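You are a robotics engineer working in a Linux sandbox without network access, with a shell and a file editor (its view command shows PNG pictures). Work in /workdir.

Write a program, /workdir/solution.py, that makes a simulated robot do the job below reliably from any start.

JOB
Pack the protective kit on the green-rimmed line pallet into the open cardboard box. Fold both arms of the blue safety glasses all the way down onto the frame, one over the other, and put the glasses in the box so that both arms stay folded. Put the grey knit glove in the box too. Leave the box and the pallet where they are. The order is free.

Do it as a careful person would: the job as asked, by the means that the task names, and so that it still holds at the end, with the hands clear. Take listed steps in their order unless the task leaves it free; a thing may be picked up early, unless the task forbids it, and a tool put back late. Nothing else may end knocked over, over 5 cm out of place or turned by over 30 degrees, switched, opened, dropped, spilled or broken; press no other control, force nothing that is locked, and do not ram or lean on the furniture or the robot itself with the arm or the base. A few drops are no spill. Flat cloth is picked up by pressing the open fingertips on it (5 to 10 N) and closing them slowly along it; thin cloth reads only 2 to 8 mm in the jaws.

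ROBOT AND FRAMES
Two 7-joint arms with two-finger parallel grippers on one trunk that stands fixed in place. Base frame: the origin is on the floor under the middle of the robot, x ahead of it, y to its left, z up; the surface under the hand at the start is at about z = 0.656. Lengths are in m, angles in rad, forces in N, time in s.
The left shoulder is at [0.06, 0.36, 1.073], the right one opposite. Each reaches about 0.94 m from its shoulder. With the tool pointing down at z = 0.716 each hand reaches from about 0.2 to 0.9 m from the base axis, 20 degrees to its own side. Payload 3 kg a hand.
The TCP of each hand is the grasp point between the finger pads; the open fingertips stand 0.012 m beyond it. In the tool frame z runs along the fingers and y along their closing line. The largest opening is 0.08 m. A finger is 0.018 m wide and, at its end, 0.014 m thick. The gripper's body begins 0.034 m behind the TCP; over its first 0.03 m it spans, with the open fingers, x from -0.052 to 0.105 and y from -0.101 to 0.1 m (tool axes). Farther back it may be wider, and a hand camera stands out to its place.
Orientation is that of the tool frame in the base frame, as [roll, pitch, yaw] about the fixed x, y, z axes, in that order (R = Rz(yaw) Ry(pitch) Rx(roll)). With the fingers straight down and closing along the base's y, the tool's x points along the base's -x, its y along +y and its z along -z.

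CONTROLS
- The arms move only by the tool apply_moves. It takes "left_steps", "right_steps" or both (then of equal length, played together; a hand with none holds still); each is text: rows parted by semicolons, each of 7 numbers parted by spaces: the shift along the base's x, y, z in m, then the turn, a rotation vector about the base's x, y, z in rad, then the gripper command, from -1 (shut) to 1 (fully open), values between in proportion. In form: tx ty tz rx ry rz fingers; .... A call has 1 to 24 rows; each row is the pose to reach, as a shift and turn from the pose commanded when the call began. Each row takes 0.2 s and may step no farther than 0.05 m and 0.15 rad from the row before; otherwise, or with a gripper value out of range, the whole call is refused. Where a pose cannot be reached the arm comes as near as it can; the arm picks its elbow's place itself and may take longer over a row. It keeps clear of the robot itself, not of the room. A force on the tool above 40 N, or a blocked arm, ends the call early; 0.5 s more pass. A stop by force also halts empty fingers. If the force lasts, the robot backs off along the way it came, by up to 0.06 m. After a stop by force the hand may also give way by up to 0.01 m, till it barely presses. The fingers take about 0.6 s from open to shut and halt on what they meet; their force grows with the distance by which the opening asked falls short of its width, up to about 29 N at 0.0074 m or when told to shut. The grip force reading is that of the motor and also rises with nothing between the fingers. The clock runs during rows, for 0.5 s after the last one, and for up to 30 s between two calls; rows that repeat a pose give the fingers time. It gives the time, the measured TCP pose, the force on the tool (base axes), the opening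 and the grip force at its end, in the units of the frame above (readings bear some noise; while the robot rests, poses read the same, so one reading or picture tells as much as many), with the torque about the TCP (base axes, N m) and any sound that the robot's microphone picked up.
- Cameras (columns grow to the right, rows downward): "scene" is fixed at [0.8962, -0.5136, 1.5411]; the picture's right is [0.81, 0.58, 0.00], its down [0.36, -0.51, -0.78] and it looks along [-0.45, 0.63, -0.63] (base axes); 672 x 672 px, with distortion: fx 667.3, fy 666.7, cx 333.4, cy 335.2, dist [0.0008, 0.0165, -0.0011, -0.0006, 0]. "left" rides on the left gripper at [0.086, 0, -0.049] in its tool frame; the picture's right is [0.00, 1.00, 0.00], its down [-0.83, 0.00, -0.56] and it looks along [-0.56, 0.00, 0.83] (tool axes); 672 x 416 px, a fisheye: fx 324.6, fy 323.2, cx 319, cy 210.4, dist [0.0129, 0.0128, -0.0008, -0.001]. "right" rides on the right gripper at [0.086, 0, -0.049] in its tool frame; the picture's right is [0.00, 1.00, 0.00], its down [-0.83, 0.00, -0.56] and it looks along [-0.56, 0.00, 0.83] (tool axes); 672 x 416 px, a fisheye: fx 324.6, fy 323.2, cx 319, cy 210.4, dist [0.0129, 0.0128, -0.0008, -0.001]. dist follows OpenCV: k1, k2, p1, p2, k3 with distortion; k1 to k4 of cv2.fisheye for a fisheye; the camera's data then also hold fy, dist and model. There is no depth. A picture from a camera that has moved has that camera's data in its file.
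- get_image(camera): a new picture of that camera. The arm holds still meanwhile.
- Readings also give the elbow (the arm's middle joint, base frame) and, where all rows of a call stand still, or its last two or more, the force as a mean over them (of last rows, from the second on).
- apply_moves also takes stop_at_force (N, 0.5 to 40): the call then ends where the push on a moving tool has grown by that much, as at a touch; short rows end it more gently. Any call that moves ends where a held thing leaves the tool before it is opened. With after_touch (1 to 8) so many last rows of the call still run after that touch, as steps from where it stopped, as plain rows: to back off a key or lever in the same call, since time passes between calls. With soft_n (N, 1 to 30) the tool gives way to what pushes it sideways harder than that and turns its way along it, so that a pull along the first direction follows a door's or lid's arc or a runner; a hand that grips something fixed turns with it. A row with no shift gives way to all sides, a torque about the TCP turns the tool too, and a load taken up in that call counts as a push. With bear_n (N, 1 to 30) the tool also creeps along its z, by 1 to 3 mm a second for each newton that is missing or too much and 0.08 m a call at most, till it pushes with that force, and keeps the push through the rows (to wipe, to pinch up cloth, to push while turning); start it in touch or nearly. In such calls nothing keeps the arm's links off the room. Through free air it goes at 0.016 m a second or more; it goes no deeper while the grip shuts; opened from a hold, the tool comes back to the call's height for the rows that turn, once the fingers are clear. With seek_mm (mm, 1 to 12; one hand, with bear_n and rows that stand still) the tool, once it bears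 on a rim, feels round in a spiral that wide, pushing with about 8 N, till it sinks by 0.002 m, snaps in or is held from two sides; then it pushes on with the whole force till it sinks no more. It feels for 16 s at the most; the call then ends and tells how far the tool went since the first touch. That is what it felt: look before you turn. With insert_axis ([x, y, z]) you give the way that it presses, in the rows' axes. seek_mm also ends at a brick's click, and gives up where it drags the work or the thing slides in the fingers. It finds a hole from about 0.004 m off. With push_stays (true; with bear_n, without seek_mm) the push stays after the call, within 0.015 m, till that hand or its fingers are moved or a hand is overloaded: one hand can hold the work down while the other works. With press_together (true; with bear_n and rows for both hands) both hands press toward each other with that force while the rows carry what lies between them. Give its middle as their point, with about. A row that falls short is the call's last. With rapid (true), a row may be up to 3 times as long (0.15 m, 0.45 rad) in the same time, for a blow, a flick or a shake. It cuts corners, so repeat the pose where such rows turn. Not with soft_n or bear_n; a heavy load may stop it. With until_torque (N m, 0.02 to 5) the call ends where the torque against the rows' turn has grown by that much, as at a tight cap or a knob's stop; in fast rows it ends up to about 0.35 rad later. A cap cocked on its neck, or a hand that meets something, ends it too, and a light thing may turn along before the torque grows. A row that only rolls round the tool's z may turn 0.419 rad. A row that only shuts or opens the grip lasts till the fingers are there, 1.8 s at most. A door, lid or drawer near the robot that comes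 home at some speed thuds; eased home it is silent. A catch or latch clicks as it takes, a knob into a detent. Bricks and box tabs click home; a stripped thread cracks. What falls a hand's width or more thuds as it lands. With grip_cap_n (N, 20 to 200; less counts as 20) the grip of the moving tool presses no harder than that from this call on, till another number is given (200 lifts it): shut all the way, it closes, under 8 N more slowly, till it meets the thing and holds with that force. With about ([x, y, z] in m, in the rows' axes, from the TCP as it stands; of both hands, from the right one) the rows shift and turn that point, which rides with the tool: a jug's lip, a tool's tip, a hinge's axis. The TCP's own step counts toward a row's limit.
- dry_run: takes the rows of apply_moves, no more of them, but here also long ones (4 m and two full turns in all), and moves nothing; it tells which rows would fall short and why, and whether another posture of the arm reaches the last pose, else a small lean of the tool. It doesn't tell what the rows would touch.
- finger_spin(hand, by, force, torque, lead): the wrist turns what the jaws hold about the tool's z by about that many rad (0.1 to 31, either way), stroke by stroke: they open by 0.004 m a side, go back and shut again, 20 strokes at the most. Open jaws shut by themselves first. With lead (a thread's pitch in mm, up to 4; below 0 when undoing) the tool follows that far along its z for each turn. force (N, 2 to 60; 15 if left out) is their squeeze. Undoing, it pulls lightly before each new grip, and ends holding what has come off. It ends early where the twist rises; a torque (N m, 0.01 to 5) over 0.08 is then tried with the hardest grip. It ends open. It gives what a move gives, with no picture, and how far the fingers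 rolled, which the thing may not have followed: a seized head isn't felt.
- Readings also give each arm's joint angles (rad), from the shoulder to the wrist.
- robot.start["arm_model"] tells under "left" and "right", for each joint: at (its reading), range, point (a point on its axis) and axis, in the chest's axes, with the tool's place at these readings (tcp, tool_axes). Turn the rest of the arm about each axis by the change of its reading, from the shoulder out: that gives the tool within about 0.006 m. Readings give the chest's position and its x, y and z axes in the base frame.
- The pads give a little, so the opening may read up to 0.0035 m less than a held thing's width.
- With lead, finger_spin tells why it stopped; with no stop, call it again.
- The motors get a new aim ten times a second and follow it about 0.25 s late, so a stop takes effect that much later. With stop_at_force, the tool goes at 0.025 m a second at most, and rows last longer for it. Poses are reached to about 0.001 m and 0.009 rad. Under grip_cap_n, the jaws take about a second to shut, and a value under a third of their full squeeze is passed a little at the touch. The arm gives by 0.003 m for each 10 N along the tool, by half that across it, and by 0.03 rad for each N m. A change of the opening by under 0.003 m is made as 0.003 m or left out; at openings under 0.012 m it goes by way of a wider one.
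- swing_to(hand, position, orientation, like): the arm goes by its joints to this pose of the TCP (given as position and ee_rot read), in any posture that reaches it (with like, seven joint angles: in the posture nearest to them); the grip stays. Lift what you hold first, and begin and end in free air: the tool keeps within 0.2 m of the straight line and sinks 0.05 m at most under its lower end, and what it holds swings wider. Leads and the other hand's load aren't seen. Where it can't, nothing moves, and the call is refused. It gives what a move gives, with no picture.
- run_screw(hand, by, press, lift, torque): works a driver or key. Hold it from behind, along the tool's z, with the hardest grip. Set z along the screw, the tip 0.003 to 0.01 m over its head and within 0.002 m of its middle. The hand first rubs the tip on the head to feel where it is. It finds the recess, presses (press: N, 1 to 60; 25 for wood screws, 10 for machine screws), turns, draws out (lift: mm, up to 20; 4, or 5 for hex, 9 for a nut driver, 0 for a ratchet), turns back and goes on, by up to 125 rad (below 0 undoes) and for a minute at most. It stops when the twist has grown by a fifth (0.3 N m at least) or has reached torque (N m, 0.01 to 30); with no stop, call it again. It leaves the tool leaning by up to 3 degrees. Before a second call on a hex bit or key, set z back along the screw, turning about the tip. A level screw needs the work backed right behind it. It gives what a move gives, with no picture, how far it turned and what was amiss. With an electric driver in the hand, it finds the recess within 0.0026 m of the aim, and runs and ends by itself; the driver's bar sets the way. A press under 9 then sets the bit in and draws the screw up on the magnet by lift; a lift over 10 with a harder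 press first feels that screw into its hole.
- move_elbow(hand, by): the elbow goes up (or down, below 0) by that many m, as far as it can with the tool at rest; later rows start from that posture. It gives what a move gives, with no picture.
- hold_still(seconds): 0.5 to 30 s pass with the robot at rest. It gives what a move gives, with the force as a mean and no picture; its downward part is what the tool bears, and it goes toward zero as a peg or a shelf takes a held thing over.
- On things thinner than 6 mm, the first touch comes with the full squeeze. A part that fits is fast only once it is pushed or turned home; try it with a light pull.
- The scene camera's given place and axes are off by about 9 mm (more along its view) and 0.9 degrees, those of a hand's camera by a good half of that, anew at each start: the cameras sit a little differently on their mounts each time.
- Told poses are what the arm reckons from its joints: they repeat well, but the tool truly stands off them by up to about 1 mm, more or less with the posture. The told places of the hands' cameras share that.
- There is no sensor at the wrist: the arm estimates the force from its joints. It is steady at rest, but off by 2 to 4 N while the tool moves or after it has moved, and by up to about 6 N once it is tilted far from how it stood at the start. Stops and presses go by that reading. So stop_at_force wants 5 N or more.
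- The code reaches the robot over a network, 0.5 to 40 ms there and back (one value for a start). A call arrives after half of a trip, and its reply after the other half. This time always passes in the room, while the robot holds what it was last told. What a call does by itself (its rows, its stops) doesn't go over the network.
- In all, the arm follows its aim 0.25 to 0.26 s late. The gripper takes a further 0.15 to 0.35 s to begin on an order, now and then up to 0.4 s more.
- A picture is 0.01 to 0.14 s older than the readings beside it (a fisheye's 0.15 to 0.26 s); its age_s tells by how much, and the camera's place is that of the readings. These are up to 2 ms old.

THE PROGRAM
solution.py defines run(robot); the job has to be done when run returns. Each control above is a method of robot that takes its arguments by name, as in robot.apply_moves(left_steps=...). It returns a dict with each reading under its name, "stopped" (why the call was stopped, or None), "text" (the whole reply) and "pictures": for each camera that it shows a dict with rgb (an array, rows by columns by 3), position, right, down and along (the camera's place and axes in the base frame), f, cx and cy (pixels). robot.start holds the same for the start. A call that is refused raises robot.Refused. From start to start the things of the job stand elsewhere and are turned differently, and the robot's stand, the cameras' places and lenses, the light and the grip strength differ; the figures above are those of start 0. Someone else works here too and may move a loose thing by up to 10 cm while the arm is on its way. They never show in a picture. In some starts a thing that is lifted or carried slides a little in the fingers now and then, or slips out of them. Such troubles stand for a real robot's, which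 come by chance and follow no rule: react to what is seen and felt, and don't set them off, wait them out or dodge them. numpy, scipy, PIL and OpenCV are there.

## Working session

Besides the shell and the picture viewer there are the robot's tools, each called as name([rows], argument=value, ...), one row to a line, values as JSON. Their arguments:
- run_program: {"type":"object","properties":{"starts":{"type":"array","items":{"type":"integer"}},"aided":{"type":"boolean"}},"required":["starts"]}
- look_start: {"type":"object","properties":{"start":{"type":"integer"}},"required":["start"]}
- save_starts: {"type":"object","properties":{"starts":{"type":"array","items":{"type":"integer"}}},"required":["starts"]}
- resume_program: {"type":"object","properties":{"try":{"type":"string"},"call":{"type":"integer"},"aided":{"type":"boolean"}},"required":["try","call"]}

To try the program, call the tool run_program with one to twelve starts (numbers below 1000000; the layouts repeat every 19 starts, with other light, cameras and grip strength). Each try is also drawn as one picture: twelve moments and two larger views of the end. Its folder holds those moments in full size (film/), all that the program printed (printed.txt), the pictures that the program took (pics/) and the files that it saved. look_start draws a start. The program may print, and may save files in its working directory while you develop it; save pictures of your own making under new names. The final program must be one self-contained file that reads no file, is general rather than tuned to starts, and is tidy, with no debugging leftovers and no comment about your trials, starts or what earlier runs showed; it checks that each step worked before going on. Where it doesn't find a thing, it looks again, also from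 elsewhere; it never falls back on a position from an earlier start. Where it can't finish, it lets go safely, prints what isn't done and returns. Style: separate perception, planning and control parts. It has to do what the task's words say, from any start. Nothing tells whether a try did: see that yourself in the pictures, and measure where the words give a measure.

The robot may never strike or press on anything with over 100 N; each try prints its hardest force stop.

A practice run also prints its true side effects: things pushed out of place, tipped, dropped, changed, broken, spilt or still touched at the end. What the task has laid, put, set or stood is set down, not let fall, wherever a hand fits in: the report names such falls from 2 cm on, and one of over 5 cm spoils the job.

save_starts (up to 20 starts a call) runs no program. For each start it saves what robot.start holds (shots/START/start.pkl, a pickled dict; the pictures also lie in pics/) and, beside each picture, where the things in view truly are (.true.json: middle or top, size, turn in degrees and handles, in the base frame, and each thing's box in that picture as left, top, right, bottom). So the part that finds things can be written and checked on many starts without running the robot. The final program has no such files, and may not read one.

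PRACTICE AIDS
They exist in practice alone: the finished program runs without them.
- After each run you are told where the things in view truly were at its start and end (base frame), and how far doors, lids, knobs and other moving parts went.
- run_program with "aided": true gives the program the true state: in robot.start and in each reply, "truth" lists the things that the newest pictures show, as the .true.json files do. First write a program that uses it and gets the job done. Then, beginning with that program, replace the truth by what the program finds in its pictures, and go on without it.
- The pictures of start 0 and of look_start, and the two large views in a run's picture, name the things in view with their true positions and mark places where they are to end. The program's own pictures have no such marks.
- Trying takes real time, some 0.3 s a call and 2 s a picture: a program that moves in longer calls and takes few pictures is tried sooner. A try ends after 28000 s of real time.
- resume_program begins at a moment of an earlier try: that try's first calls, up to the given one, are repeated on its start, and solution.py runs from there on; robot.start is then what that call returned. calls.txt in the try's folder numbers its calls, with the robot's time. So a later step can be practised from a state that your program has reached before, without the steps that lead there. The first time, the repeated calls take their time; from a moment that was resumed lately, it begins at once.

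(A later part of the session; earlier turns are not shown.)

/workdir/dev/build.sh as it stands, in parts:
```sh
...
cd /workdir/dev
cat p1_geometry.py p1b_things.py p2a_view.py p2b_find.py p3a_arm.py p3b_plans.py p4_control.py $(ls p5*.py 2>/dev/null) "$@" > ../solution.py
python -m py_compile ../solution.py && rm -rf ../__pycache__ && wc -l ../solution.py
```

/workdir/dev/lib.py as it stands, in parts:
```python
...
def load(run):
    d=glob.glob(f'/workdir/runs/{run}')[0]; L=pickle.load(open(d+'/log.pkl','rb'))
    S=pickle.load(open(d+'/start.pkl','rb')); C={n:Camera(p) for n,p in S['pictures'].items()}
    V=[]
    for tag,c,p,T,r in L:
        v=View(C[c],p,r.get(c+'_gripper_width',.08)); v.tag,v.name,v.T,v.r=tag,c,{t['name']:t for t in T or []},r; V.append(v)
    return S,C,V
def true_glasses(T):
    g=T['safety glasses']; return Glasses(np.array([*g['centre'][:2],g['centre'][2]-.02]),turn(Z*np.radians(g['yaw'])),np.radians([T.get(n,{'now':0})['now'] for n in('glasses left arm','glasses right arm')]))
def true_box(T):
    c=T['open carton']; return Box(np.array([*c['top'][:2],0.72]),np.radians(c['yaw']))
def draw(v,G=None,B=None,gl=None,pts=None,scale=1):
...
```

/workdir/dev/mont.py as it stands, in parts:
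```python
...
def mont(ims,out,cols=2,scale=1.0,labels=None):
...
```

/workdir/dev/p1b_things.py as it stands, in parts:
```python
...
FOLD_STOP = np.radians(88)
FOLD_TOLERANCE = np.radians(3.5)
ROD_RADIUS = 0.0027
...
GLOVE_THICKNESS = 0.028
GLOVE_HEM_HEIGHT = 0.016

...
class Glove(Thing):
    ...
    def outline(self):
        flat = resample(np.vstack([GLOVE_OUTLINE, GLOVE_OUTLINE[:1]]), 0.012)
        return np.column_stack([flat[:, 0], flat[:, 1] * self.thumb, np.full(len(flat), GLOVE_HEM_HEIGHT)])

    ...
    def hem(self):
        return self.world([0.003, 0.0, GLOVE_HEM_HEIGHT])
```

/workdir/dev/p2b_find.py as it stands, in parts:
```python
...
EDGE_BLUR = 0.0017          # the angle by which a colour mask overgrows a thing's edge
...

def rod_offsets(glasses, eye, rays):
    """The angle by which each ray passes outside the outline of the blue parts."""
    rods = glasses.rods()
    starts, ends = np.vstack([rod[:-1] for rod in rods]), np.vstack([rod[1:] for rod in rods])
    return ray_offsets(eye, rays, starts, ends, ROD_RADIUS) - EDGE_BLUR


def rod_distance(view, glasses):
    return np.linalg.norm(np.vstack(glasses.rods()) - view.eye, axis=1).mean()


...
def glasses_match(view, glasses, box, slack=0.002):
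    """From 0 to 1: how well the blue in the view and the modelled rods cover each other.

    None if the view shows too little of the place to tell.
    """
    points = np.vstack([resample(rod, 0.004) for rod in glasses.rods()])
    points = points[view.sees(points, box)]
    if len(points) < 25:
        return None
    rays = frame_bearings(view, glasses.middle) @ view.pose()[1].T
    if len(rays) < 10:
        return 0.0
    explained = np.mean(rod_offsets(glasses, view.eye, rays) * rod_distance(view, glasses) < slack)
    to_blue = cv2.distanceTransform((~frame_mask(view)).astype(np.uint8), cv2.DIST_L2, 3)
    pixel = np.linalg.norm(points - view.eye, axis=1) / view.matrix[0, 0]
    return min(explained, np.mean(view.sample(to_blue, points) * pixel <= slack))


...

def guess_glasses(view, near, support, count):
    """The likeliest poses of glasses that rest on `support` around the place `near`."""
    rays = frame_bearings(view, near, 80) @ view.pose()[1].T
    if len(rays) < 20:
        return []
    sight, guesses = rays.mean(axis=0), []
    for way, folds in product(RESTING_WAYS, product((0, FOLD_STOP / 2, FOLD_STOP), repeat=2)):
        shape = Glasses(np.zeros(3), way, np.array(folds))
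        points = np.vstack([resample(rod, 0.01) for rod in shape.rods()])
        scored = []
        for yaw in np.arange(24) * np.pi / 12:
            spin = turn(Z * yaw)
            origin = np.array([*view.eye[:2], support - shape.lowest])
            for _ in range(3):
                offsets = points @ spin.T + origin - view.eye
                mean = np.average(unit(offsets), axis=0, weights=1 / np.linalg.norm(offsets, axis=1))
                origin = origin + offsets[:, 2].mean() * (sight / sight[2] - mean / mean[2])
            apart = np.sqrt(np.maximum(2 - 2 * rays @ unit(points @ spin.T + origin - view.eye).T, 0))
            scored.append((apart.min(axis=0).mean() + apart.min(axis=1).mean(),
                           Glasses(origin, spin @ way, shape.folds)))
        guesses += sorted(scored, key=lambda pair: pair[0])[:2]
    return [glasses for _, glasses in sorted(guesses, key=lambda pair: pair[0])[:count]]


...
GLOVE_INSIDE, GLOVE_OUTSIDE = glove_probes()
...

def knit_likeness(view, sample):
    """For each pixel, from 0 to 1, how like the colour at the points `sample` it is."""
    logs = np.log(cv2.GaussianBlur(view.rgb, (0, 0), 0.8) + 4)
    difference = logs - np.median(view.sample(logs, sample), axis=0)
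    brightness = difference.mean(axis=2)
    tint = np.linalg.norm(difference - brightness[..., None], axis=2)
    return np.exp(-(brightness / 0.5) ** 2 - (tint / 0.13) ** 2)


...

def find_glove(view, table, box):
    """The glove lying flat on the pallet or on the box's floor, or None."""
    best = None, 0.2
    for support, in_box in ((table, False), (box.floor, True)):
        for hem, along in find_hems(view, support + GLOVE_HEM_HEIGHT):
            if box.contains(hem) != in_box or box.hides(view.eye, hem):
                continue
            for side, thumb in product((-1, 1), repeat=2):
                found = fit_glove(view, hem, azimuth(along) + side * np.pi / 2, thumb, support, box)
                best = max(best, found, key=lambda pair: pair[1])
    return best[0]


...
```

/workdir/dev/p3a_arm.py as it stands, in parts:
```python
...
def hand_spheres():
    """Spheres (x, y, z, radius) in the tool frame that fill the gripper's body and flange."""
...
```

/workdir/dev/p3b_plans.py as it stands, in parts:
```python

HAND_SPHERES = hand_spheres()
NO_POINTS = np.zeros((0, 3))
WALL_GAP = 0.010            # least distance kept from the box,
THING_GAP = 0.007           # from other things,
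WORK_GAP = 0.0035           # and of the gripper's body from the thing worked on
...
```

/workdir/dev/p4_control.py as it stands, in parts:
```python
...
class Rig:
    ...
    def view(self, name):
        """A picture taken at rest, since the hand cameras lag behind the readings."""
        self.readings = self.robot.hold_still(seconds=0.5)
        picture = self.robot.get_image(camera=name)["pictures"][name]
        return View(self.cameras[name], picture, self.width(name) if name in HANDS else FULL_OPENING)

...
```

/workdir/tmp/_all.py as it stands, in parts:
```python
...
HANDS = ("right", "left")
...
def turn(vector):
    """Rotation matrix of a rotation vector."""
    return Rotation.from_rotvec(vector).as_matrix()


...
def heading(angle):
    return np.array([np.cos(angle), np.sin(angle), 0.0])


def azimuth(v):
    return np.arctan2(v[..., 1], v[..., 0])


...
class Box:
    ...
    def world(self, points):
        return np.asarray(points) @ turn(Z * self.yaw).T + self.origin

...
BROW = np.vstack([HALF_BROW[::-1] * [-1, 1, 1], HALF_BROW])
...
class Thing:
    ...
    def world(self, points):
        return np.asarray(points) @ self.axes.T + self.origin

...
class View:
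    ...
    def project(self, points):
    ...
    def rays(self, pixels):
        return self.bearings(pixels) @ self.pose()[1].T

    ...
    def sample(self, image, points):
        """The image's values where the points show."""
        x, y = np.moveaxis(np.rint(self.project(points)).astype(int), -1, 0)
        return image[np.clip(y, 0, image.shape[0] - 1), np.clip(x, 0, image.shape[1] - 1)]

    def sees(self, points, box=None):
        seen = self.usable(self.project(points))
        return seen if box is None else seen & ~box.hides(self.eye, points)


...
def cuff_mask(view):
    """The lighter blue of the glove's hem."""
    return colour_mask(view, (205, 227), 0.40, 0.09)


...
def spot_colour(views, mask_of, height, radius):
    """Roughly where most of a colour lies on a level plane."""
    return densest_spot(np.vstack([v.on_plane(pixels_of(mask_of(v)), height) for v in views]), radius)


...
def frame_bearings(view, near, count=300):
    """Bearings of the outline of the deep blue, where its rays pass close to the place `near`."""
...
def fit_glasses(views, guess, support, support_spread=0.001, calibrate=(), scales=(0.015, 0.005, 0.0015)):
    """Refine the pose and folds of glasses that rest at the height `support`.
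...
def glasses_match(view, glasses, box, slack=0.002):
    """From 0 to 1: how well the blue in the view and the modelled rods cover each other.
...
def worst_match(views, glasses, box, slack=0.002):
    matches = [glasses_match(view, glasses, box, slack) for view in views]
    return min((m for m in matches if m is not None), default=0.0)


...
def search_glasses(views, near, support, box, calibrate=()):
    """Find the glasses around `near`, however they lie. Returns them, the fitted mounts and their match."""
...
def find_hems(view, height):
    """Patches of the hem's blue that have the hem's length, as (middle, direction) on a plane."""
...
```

```bash
cd /workdir; head -24 runs/009_start9/trace.txt | cut -c1-210; echo; head -60 runs/009_start1/trace.txt | cut -c1-200
```

```text
  0.0 #0   spot_box  B[0.457 0.12  0.72 ] y183.1 TRUE [0.448, 0.129, 0.726] y3.0
 15.9 #13  examine_glasses True G[ 0.503 -0.227  0.72 ] y-150 up[ 0. -0.  1.] f[-0.8 -0.6] TRUE [0.503, -0.227, 0.74] y-150.0 tilt0 f[0.0, 0.0] pic3
 33.1 #26  examine_glasses True G[ 0.503 -0.225  0.72 ] y-150 up[-0.   -0.01  1.  ] f[-0.2 -0.4] TRUE [0.503, -0.227, 0.74] y-150.0 tilt0 f[0.0, 0.0] pic6
 46.3 #30  measure_box  B[0.448 0.13  0.72 ] y183.3 TRUE [0.448, 0.129, 0.726] y3.0
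 53.1 #35  track_glove True V[ 0.61  -0.099  0.72 ] y-38 t1 mid[ 0.68  -0.148  0.72 ] TRUE [0.688, -0.153, 0.733] pic8
 53.1 #35  >fold r[[ 0.52  -0.232  1.035] s17]
 63.3 #39   check_glasses  TRUE [0.503, -0.227, 0.74] y-150.0 tilt0 f[0.0, 0.0] pic9
 66.3 #42   !check_glasses Setback('the glasses have been moved')
 76.0 #47  measure_box  B[0.449 0.13  0.72 ] y3.2 TRUE [0.448, 0.129, 0.726] y3.0
 81.2 #51  track_glove True V[ 0.61  -0.099  0.72 ] y-38 t1 mid[ 0.68  -0.148  0.72 ] TRUE [0.688, -0.153, 0.733] pic12
 85.9 #55  track_glasses  G[ 0.502 -0.227  0.72 ] y-150 up[-0. -0.  1.] f[-1.  -0.2] TRUE [0.503, -0.227, 0.74] y-150.0 tilt0 f[0.0, 0.0] pic13
 85.9 #55  >fold r[[ 0.519 -0.233  1.035] s17]
 97.8 #59   check_glasses  TRUE [0.503, -0.227, 0.74] y-150.0 tilt0 f[0.0, 0.0] pic14
100.6 #62   !check_glasses Setback('the glasses have been moved')
109.9 #67  measure_box  B[0.449 0.129 0.72 ] y3.1 TRUE [0.448, 0.129, 0.726] y3.0
113.8 #71  track_glove True V[ 0.609 -0.1    0.72 ] y-38 t1 mid[ 0.679 -0.148  0.72 ] TRUE [0.688, -0.153, 0.733] pic17
119.2 #75  track_glasses  G[ 0.504 -0.226  0.72 ] y-150 up[-0.   -0.01  1.  ] f[-0.5 -0.7] TRUE [0.503, -0.227, 0.74] y-150.0 tilt0 f[0.0, 0.0] pic18
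119.2 #75  >fold r[[ 0.52  -0.233  1.035] s17]
126.6 #79   check_glasses  TRUE [0.503, -0.227, 0.74] y-150.0 tilt0 f[0.0, 0.0] pic19
129.4 #82   !check_glasses Setback('the glasses have been moved')
138.9 #87  measure_box  B[0.449 0.129 0.72 ] y3.1 TRUE [0.448, 0.129, 0.726] y3.0
142.6 #91  track_glove True V[ 0.609 -0.098  0.72 ] y-38 t1 mid[ 0.679 -0.147  0.72 ] TRUE [0.688, -0.153, 0.733] pic22
148.1 #95  track_glasses  G[ 0.503 -0.226  0.72 ] y-150 up[-0.   -0.01  1.  ] f[-0.6 -0.7] TRUE [0.503, -0.227, 0.74] y-150.0 tilt0 f[0.0, 0.0] pic23
148.1 #95  >fold r[[ 0.52  -0.233  1.035] s17]

  0.0 #0   spot_box  B[0.645 0.197 0.72 ] y95.0 TRUE [0.647, 0.195, 0.726] y-85.0
 15.5 #13  examine_glasses True G[ 0.513 -0.232  0.72 ] y59 up[-0. -0.  1.] f[-0.5  0.1] TRUE [0.513, -0.232, 0.74] y59.0 tilt0 f[0.0, 0.0] pic3
 31.1 #26  examine_glasses True G[ 0.513 -0.233  0.72 ] y59 up[-0.01 -0.    1.  ] f[-1.3 -0.4] TRUE [0.513, -0.232, 0.74] y59.0 tilt0 f[0.0, 0.0] pic6
 39.8 #30  measure_box  B[0.645 0.193 0.72 ] y94.9 TRUE [0.647, 0.195, 0.726] y-85.0
 48.4 #35  track_glove True V[ 0.61 -0.1   0.72] y-38 t1 mid[ 0.68  -0.149  0.72 ] TRUE [0.688, -0.153, 0.733] pic8
 48.4 #35  >fold r[[ 0.497 -0.235  1.035] s17]
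 55.0 #39   check_glasses  TRUE [0.513, -0.232, 0.74] y59.0 tilt0 f[0.0, 0.0] pic9
 57.7 #42   check_glasses  TRUE [0.513, -0.232, 0.74] y59.0 tilt0 f[0.0, 0.0] pic10
 67.3 #45   feel True left0.0003 F[0.9, 0.5, 1.3] w0.0000
 77.5 #51  track_glasses  G[ 0.512 -0.233  0.72 ] y58 up[ 0. -0.  1.] f[87.9 -0.5] TRUE [0.513, -0.233, 0.74] y57.0 tilt0 f[88.0, 0.0] pic11
 77.5 #51  >fold r[[ 0.497 -0.214  1.035] s20]
 84.0 #55   check_glasses  TRUE [0.513, -0.233, 0.74] y57.0 tilt0 f[88.0, 0.0] pic12
 87.0 #58   check_glasses  TRUE [0.513, -0.233, 0.74] y57.0 tilt0 f[88.0, 0.0] pic13
 95.9 #61   feel False left0.0018 F[-1.1, 0.4, 5.9] w0.0000
105.9 #67  track_glasses  G[ 0.513 -0.232  0.72 ] y58 up[ 0. -0.  1.] f[87.2 87.3] TRUE [0.513, -0.233, 0.74] y58.0 tilt0 f[88.0, 88.0] pic14
105.9 #67  >carry l[[ 0.485 -0.276  0.741] s20] l[[0.692 0.257 0.748] s4]
118.0 #72   check_glasses  TRUE [0.513, -0.233, 0.74] y58.0 tilt0 f[88.0, 88.0] pic15
121.8 #75   check_glasses  TRUE [0.513, -0.233, 0.74] y58.0 tilt0 f[88.0, 88.0] pic16
125.9 #77   check_grip  w0.0377 z0.741
131.9 #79   check_grip  w0.0377 z1.100
140.9 #83   check_grip  w0.0376 z0.768
143.6 #84   feel False left0.0005 F[1.0, 0.5, -0.6] w0.0376
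154.7 #91  track_glasses  G[0.639 0.254 0.726] y-173 up[ 0. -0.  1.] f[89.2 86.6] TRUE [0.638, 0.254, 0.746] y-173.0 tilt0 f[88.0, 88.0] pic18
168.9 #100 bare_top  TRUE [0.688, -0.153, 0.733] pic20
168.9 #100 >shift r[[ 0.644 -0.127  0.737] s20] r[[ 0.553 -0.229  0.749] s64]
173.8 #104  check_glove  TRUE [0.688, -0.153, 0.733] pic21
178.1 #107  check_glove  TRUE [0.688, -0.153, 0.733] pic22
183.8 #109  check_grip  w0.0142 z0.737
185.7 #110  STOP stopped in row 8 (right hand): the held thing left the tool; the commanded pose is now the measured one 
185.7 #110  >put_back r[[ 0.644 -0.127  0.737] s20]
196.0 #113   !check_grip Setback('the right hand does not hold its thing')
207.9 #119 measure_box  B[0.645 0.194 0.72 ] y94.9 TRUE [0.647, 0.195, 0.726] y-85.0
216.8 #124 track_glove True V[ 0.642 -0.113  0.72 ] y-104 t1 mid[ 0.627 -0.197  0.72 ] TRUE [0.626, -0.204, 0.733] pic24
225.1 #129 track_glasses  G[0.64  0.254 0.726] y-172 up[ 0. -0.  1.] f[90.2 86.2] TRUE [0.638, 0.254, 0.746] y-173.0 tilt0 f[88.0, 88.0] pic25
240.1 #138 bare_top  TRUE [0.626, -0.204, 0.733] pic27
240.1 #138 >shift r[[ 0.632 -0.155  0.737] s20] r[[ 0.579 -0.172  0.749] s64]
243.8 #142  check_glove  TRUE [0.626, -0.204, 0.733] pic28
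248.3 #145  !check_glove Setback('the glove has been moved')
248.3 #145  >put_back r[[ 0.632 -0.155  0.737] s20]
260.9 #153 measure_box  B[0.645 0.193 0.72 ] y94.9 TRUE [0.647, 0.195, 0.726] y-85.0
270.4 #158 track_glove True V[ 0.645 -0.111  0.72 ] y-105 t1 mid[ 0.628 -0.195  0.72 ] TRUE [0.626, -0.204, 0.733] pic31
278.3 #163 track_glasses  G[0.642 0.254 0.726] y-172 up[ 0.   -0.01  1.  ] f[90.2 86. ] TRUE [0.638, 0.254, 0.746] y-173.0 tilt0 f[88.0, 88.0] pic32
293.3 #172 bare_top  TRUE [0.626, -0.204, 0.733] pic34
293.3 #172 >shift r[[ 0.634 -0.153  0.737] s20] r[[ 0.58  -0.171  0.749] s62]
297.1 #176  check_glove  TRUE [0.626, -0.204, 0.733] pic35
301.6 #179  !check_glove Setback('the glove has been moved')
301.6 #179  >put_back r[[ 0.634 -0.153  0.737] s20]
314.2 #187 measure_box  B[0.645 0.193 0.72 ] y94.9 TRUE [0.647, 0.195, 0.726] y-85.0
322.1 #192 track_glove True V[ 0.645 -0.112  0.72 ] y-105 t1 mid[ 0.628 -0.196  0.72 ] TRUE [0.626, -0.204, 0.733] pic38
329.8 #197 track_glasses  G[0.641 0.254 0.726] y-173 up[ 0. -0.  1.] f[88.5 86.5] TRUE [0.638, 0.254, 0.746] y-173.0 tilt0 f[88.0, 88.0] pic39
343.2 #206 bare_top  TRUE [0.626, -0.204, 0.733] pic41
343.2 #206 >shift r[[ 0.634 -0.154  0.737] s20] r[[ 0.58  -0.172  0.749] s64]
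346.9 #210  check_glove  TRUE [0.626, -0.204, 0.733] pic42
351.4 #213  !check_glove Setback('the glove has been moved')
351.4 #213  >put_back r[[ 0.634 -0.154  0.737] s20]
364.0 #221 measure_box  B[0.645 0.194 0.72 ] y94.9 TRUE [0.647, 0.195, 0.726] y-85.0
373.4 #226 track_glove True V[ 0.643 -0.112  0.72 ] y-104 t1 mid[ 0.628 -0.196  0.72 ] TRUE [0.626, -0.204, 0.733] pic45
381.2 #231 track_glasses  G[0.64  0.254 0.726] y-173 up[ 0. -0.  1.] f[89.6 86.2] TRUE [0.638, 0.254, 0.746] y-173.0 tilt0 f[88.0, 88.0] pic46
394.7 #240 bare_top  TRUE [0.626, -0.204, 0.733] pic48
394.7 #240 >shift r[[ 0.633 -0.154  0.737] s20] r[[ 0.58  -0.171  0.749] s64]
```

```bash
cd /workdir/dev; cat mont.py common.py; cat > t_x.py <<'E'
from lib import *
def calib(V,C):
    out={}
    for hand in HANDS:
        vs=[v for v in V if v.name==hand and v.tag=='examine_glasses'][:3]
        B=true_box(next(v.T for v in V if 'open carton' in v.T))
        near=spot_colour(vs,frame_mask,.76,.09)
        G,m,match=search_glasses(vs,near,.72,B,(C[hand],)); C[hand].mount=m[C[hand]]
    return G,B
if __name__=='__main__':
    S,C,V=load('009_start9'); G,B=calib(V,C); print(G)
    ims=[]
    for i in (8,9):
        v=V[i]; seen,_=fit_glasses([v],G,G.lowest)
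        print(i,v.tag,v.name,glasses_match(v,G,B),worst_match([v],G,B,.005),np.linalg.norm(seen.world(BROW)-G.world(BROW),axis=1).max(),len(frame_bearings(v,G.middle)))
        ims.append(draw(v,G,scale=1.5)); ims.append(draw(v,seen,scale=1.5))
    cv2.imwrite('/workdir/tmp/a.png',np.vstack([np.hstack(ims[:2]),np.hstack(ims[2:])]))
E
python t_x.py
```

```text
import sys,cv2,numpy as np
def mont(ims,out,cols=2,scale=1.0,labels=None):
    h=max(i.shape[0] for i in ims); w=max(i.shape[1] for i in ims)
    o=[]
    for k,i in enumerate(ims):
        c=np.zeros((h,w,3),np.uint8); c[:i.shape[0],:i.shape[1]]=i
        c=cv2.resize(c,None,fx=scale,fy=scale,interpolation=cv2.INTER_AREA if scale<1 else cv2.INTER_CUBIC)
        cv2.putText(c,str(labels[k] if labels else k),(4,16),0,0.55,(0,255,255),1); o.append(c)
    while len(o)%cols: o.append(o[0]*0)
    cv2.imwrite(out,np.vstack([np.hstack(o[i:i+cols]) for i in range(0,len(o),cols)]))
if __name__=='__main__':
    fs=sys.argv[4:]
    mont([cv2.imread(f) for f in fs],sys.argv[1],int(sys.argv[2]),float(sys.argv[3]),[f.split('/')[-1][:-4] for f in fs])
import pickle,json,sys,numpy as np,time
np.set_printoptions(suppress=True,precision=3,linewidth=200)
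def start(s): return pickle.load(open(f'/workdir/shots/{s}/start.pkl','rb'))
def truth(s):
    T={}
    for c in ['left','right','scene']:
        for t in json.load(open(f'/workdir/shots/{s}/pics/000_{c}.true.json'))['things']: T[t['name']]=t
    return T
Glasses(origin=array([ 0.503, -0.225,  0.72 ]), axes=array([[-0.864,  0.504,  0.003],
       [-0.504, -0.864, -0.005],
       [-0.   , -0.006,  1.   ]]), folds=array([-0.003, -0.008]))
8 check_glasses right 0.98 1.0 0.0019546289164845683 300
9 check_glasses right 0.56 0.7866666666666666 0.19052700998664218 300
```

View /workdir/tmp/a.png

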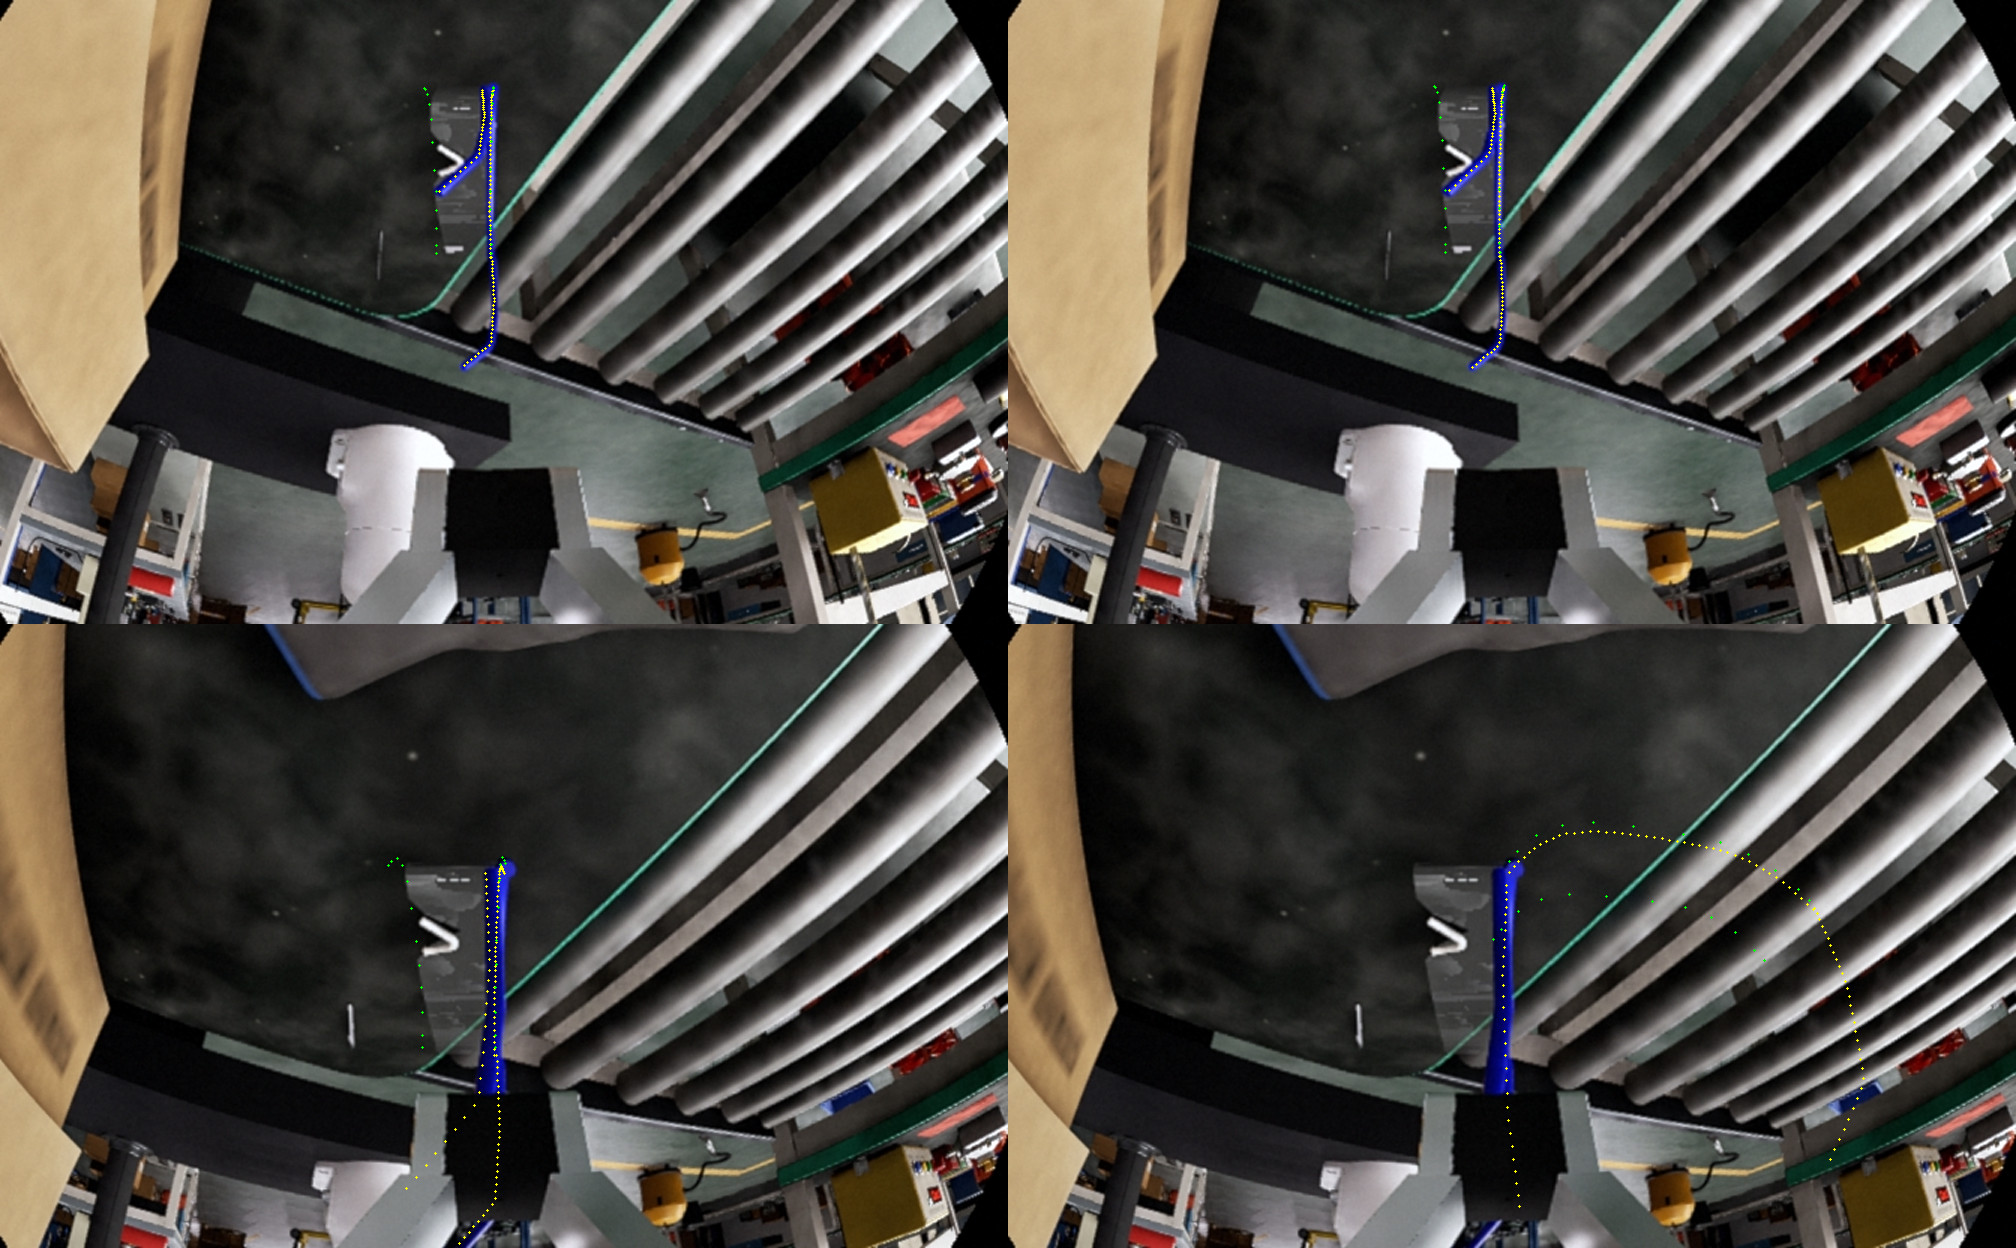

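```bash
cd /workdir/dev; sed -n 107,114p ../runs/009_start1/calls.txt | cut -c1-400; cat > t_y.py <<'E'
from t_x import *
S,C,V=load('009_start1'); G,B=calib(V,C)
ims=[]
for i in (20,21,23,28):
    v=V[i]; print(i,v.tag,v.name,[(m.round(3)) for m,a in find_hems(v,.736)])
    im=draw(v); im[cuff_mask(v)]=(255,255,0); ims.append(im)
mont(ims,'/workdir/tmp/a.png',2,1.2)
E
python t_y.py
```

```text
107 178.1 s get_image
108 180.4 s apply_moves
109 183.8 s apply_moves
110 185.7 s apply_moves
111 190.0 s apply_moves
112 190.9 s swing_to
113 196.0 s apply_moves
114 199.2 s apply_moves
20 check_glove right [array([ 0.611, -0.098,  0.736])]
21 check_glove right [array([ 0.609, -0.097,  0.736])]
23 track_glove right [array([ 0.644, -0.112,  0.736])]
28 check_glove right []
```

View /workdir/tmp/a.png

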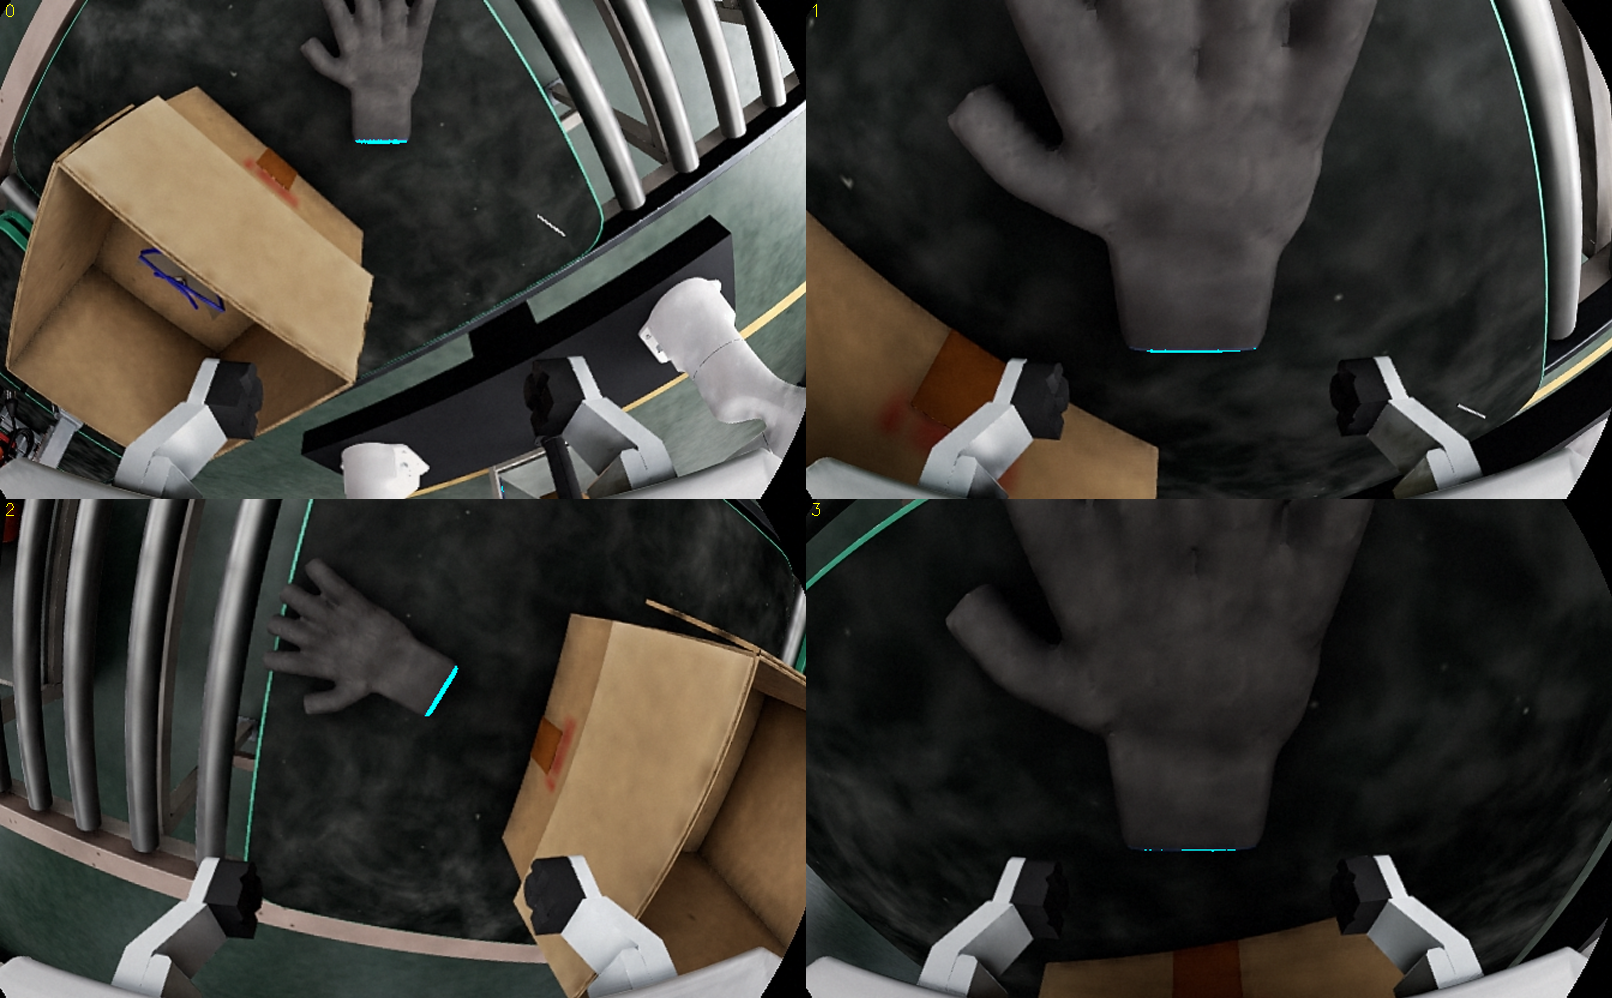

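```bash
cd /workdir; ls runs/009_start1 runs/009_start1/film | head -40; grep -n "glove" runs/009_start1/printed.txt | head -5; ls runs/009_start1/pics | wc -l
```

```text
runs/009_start1:
calls.txt
film
film.png
log.pkl
pics
printed.txt
solution.py
start.pkl
trace.txt

runs/009_start1/film:
00_0s.png
01_52s.png
02_88s.png
03_144s.png
04_233s.png
05_368s.png
06_510s.png
07_702s.png
08_864s.png
09_1068s.png
10_1251s.png
11_1461s.png
2:Looking again: the glove has been moved.
3:Looking again: the glove has been moved.
4:Looking again: the glove has been moved.
5:Looking again: the glove has been moved.
6:Looking again: the glove has been moved.
392
```

```bash
cd /workdir/dev; python - <<'E'
import re
def sub(f,a,b):
    s=open(f).read(); assert s.count(a)==1,(f,a,s.count(a)); open(f,'w').write(s.replace(a,b))
sub('p2b_find.py','''def rod_offsets(glasses, eye, rays):
    """The angle by which each ray passes outside the outline of the blue parts."""''','''def rod_offsets(glasses, eye, rays, slack=0.0):
    """The angle by which each ray passes outside the outline of the blue parts, grown by `slack`."""''')
sub('p2b_find.py','ends, ROD_RADIUS) - EDGE_BLUR','ends, ROD_RADIUS + slack) - EDGE_BLUR')
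sub('p2b_find.py','rod_offsets(glasses, view.eye, rays) * rod_distance(view, glasses) < slack)','rod_offsets(glasses, view.eye, rays, slack) < 0)')
sub('p2b_find.py','''def guess_glasses(''','''def glasses_have_moved(view, glasses, box):
    match = glasses_match(view, glasses, box, 0.005)
    return match is not None and match < 0.8


def guess_glasses(''')
s=open('p2b_find.py').read()
a=s.index('def knit_likeness'); b=s.index('def find_glove')
s=s[:a]+'''class GloveProbe:
    """Tells how well the glove's outline fits a view, at poses (x, y, yaw) near that of `glove`."""

    def __init__(self, view, glove, box):
        self.view, self.glove = view, glove
        self.pose = np.array([*glove.origin[:2], glove.yaw])
        self.inside, self.outside = (flat[view.sees(self.spread(self.pose, flat), box)]
                                     for flat in (GLOVE_INSIDE, GLOVE_OUTSIDE))
        self.share_seen = min(len(self.inside) / len(GLOVE_INSIDE), len(self.outside) / len(GLOVE_OUTSIDE))
        logs = np.log(cv2.GaussianBlur(view.rgb, (0, 0), 0.8) + 4)
        palm = np.array(list(product((0.02, 0.04, 0.06, 0.08), (-0.012, 0, 0.012))))
        difference = logs - np.median(view.sample(logs, self.spread(self.pose, palm)), axis=0)
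        brightness = difference.mean(axis=2)
        tint = np.linalg.norm(difference - brightness[..., None], axis=2)
        self.likeness = np.exp(-(brightness / 0.5) ** 2 - (tint / 0.13) ** 2)

    def spread(self, pose, flat):
        flat = np.column_stack([flat[:, 0], flat[:, 1] * self.glove.thumb, np.zeros(len(flat))])
        return flat @ turn(Z * pose[2]).T + [pose[0], pose[1], self.glove.hem[2]]

    def contrast(self, pose):
        """How much more like the palm's colour it is just inside the outline than just outside."""
        inside, outside = (self.view.sample(self.likeness, self.spread(pose, flat)).mean()
                           for flat in (self.inside, self.outside))
        return inside - outside


def fit_glove(view, guess, box):
    """Lay the glove's outline on the view, keeping near the hem of `guess`. Returns it and its contrast."""
    probe = GloveProbe(view, guess, box)
    if probe.share_seen < 0.4:
        return None, 0.0

    def merit(pose):
        return probe.contrast(pose) - 0.02 * (np.linalg.norm(pose[:2] - guess.origin[:2]) / 0.004) ** 2

    pose = probe.pose
    for size in (0.004, 0.004, 0.002, 0.001):
        pose = max((pose + size * np.array(step) * [1, 1, 15] for step in product((-1, 0, 1), repeat=3)), key=merit)
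    return Glove(np.array([*pose[:2], guess.origin[2]]), turn(Z * pose[2]), guess.thumb), probe.contrast(pose)


def glove_has_moved(view, glove, box):
    """Whether the glove's outline no longer fits the view, or fits it better somewhere else."""
    probe = GloveProbe(view, glove, box)
    if probe.share_seen < 0.2:
        return False
    shifts = np.array(list(product(np.linspace(-0.032, 0.032, 17), repeat=2)))
    contrasts = np.array([probe.contrast(probe.pose + [*shift, 0.0]) for shift in shifts])
    here = contrasts[np.linalg.norm(shifts, axis=1) < 0.009].max()
    return here < max(0.12, contrasts.max() - 0.03)


'''+s[b:]
s=s.replace('''                found = fit_glove(view, hem, azimuth(along) + side * np.pi / 2, thumb, support, box)
                best = max(best, found, key=lambda pair: pair[1])''','''                axes = turn(Z * (azimuth(along) + side * np.pi / 2))
                guess = Glove(hem - axes @ GLOVE_HEM, axes, thumb)
                best = max(best, fit_glove(view, guess, box), key=lambda pair: pair[1])''')
s=s.replace('support + GLOVE_HEM_HEIGHT','support + GLOVE_HEM[2]')
open('p2b_find.py','w').write(s)
sub('p1b_things.py','GLOVE_HEM_HEIGHT = 0.016','GLOVE_HEM = np.array([0.003, 0.0, 0.016])')
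sub('p1b_things.py','np.full(len(flat), GLOVE_HEM_HEIGHT)','np.full(len(flat), GLOVE_HEM[2])')
sub('p1b_things.py','self.world([0.003, 0.0, GLOVE_HEM_HEIGHT])','self.world(GLOVE_HEM)')
sub('p1b_things.py','FOLD_TOLERANCE = np.radians(3.5)','FOLD_TOLERANCE = np.radians(4.5)')
s=open('p3b_plans.py').read()
if 'HAND_SPHERES = hand_spheres()' in s and 'HAND_SPHERES = hand_spheres()' in open('p3a_arm.py').read():
    t=open('p3a_arm.py').read().replace('\n\nHAND_SPHERES = hand_spheres()\n',''); open('p3a_arm.py','w').write(t.rstrip('\n')+'\n')
E
grep -n "HAND_SPHERES = " p3*.py
cat > t_y.py <<'E'
from t_x import *
rng=np.random.default_rng(0)
S,C,V=load('009_start1'); G,B=calib(V,C)
gl=None
for i,v in enumerate(V[:45]):
    if v.tag=='track_glove': gl=find_glove(v,.72,B)
    if v.tag=='check_glove':
        p=GloveProbe(v,gl,B); t=time.time(); m=glove_has_moved(v,gl,B); t=time.time()-t
        print(i,m,round(p.share_seen,2),round(p.contrast(p.pose),2),round(t,2),[np.mean([glove_has_moved(v,replace(gl,origin=gl.origin+d*heading(a)),B) for a in np.arange(8)*np.pi/4]) for d in (.006,.015,.03,.08)])
for run in ('009_start1','009_start9'):
  S,C,V=load(run); G,B=calib(V,C)
  for i,v in enumerate(V[:20]):
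    if v.tag=='track_glasses': G=fit_glasses([v],true_glasses(v.T),.72)[0]
    if v.tag=='check_glasses':
        print(i,glasses_match(v,G,B,.005),[np.mean([glasses_have_moved(v,replace(G,origin=G.origin+d*heading(a)),B) for a in np.arange(16)*np.pi/8]) for d in (.003,.01,.02,.04)])
E
python t_y.py | sed 's/np.float64//g'
```

```text
p3b_plans.py:3:HAND_SPHERES = hand_spheres()
20 False 0.64 0.68 0.07 [(0.0), (1.0), (1.0), (0.75)]
21 False 0.59 0.58 0.06 [(0.0), (0.875), (1.0), (0.75)]
27 False 0.64 0.72 0.06 [(0.0), (1.0), (1.0), (0.875)]
28 False 0.59 0.68 0.06 [(0.0), (0.875), (1.0), (0.75)]
34 False 0.63 0.71 0.06 [(0.0), (1.0), (1.0), (0.875)]
35 False 0.59 0.61 0.07 [(0.0), (1.0), (1.0), (0.875)]
41 False 0.64 0.69 0.07 [(0.0), (1.0), (1.0), (0.875)]
42 False 0.59 0.65 0.07 [(0.0), (0.875), (1.0), (0.875)]
8 1.0 [(0.0), (0.75), (1.0), (1.0)]
9 1.0 [(0.0), (0.6875), (1.0), (1.0)]
11 1.0 [(0.0), (0.8125), (1.0), (1.0)]
12 1.0 [(0.0), (0.875), (1.0), (1.0)]
14 1.0 [(0.0), (0.75), (1.0), (1.0)]
15 1.0 [(0.0), (0.5625), (0.875), (1.0)]
8 1.0 [(0.0), (0.6875), (1.0), (1.0)]
9 0.7866666666666666 [(0.875), (1.0), (1.0), (1.0)]
13 1.0 [(0.0), (0.75), (0.9375), (1.0)]
14 0.78 [(0.6875), (1.0), (1.0), (1.0)]
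18 1.0 [(0.0), (0.6875), (1.0), (1.0)]
19 0.7966666666666666 [(0.5625), (1.0), (1.0), (1.0)]
```

```bash
cd /workdir/dev; cat > t_y.py <<'E'
from t_x import *
S,C,V=load('009_start9'); G,B=calib(V,C)
v=V[9]
b=frame_bearings(v,G.middle); rays=b@v.pose()[1].T
bad=rod_offsets(G,v.eye,rays,.005)>0
print(bad.mean(), v.project(v.eye+rays[bad])[::6].round())
print(v.hue[318:322,565:575].round())
E
python t_y.py
```

```text
0.21333333333333335 [[560. 323.]
 [551. 319.]
 [552. 321.]
 [565. 311.]
 [564. 311.]
 [571. 317.]
 [552. 319.]
 [555. 324.]
 [551. 320.]
 [565. 320.]
 [575. 305.]]
[[228. 229. 227. 228. 231. 232. 232. 238. 244. 335.]
 [230. 232. 228. 230. 237. 242. 244. 335.  22.  35.]
 [231. 236. 232. 237. 255. 345.  25.  39.  39.  34.]
 [235. 247. 270. 344.  30.  34.  37.  37.  34.  39.]]
```

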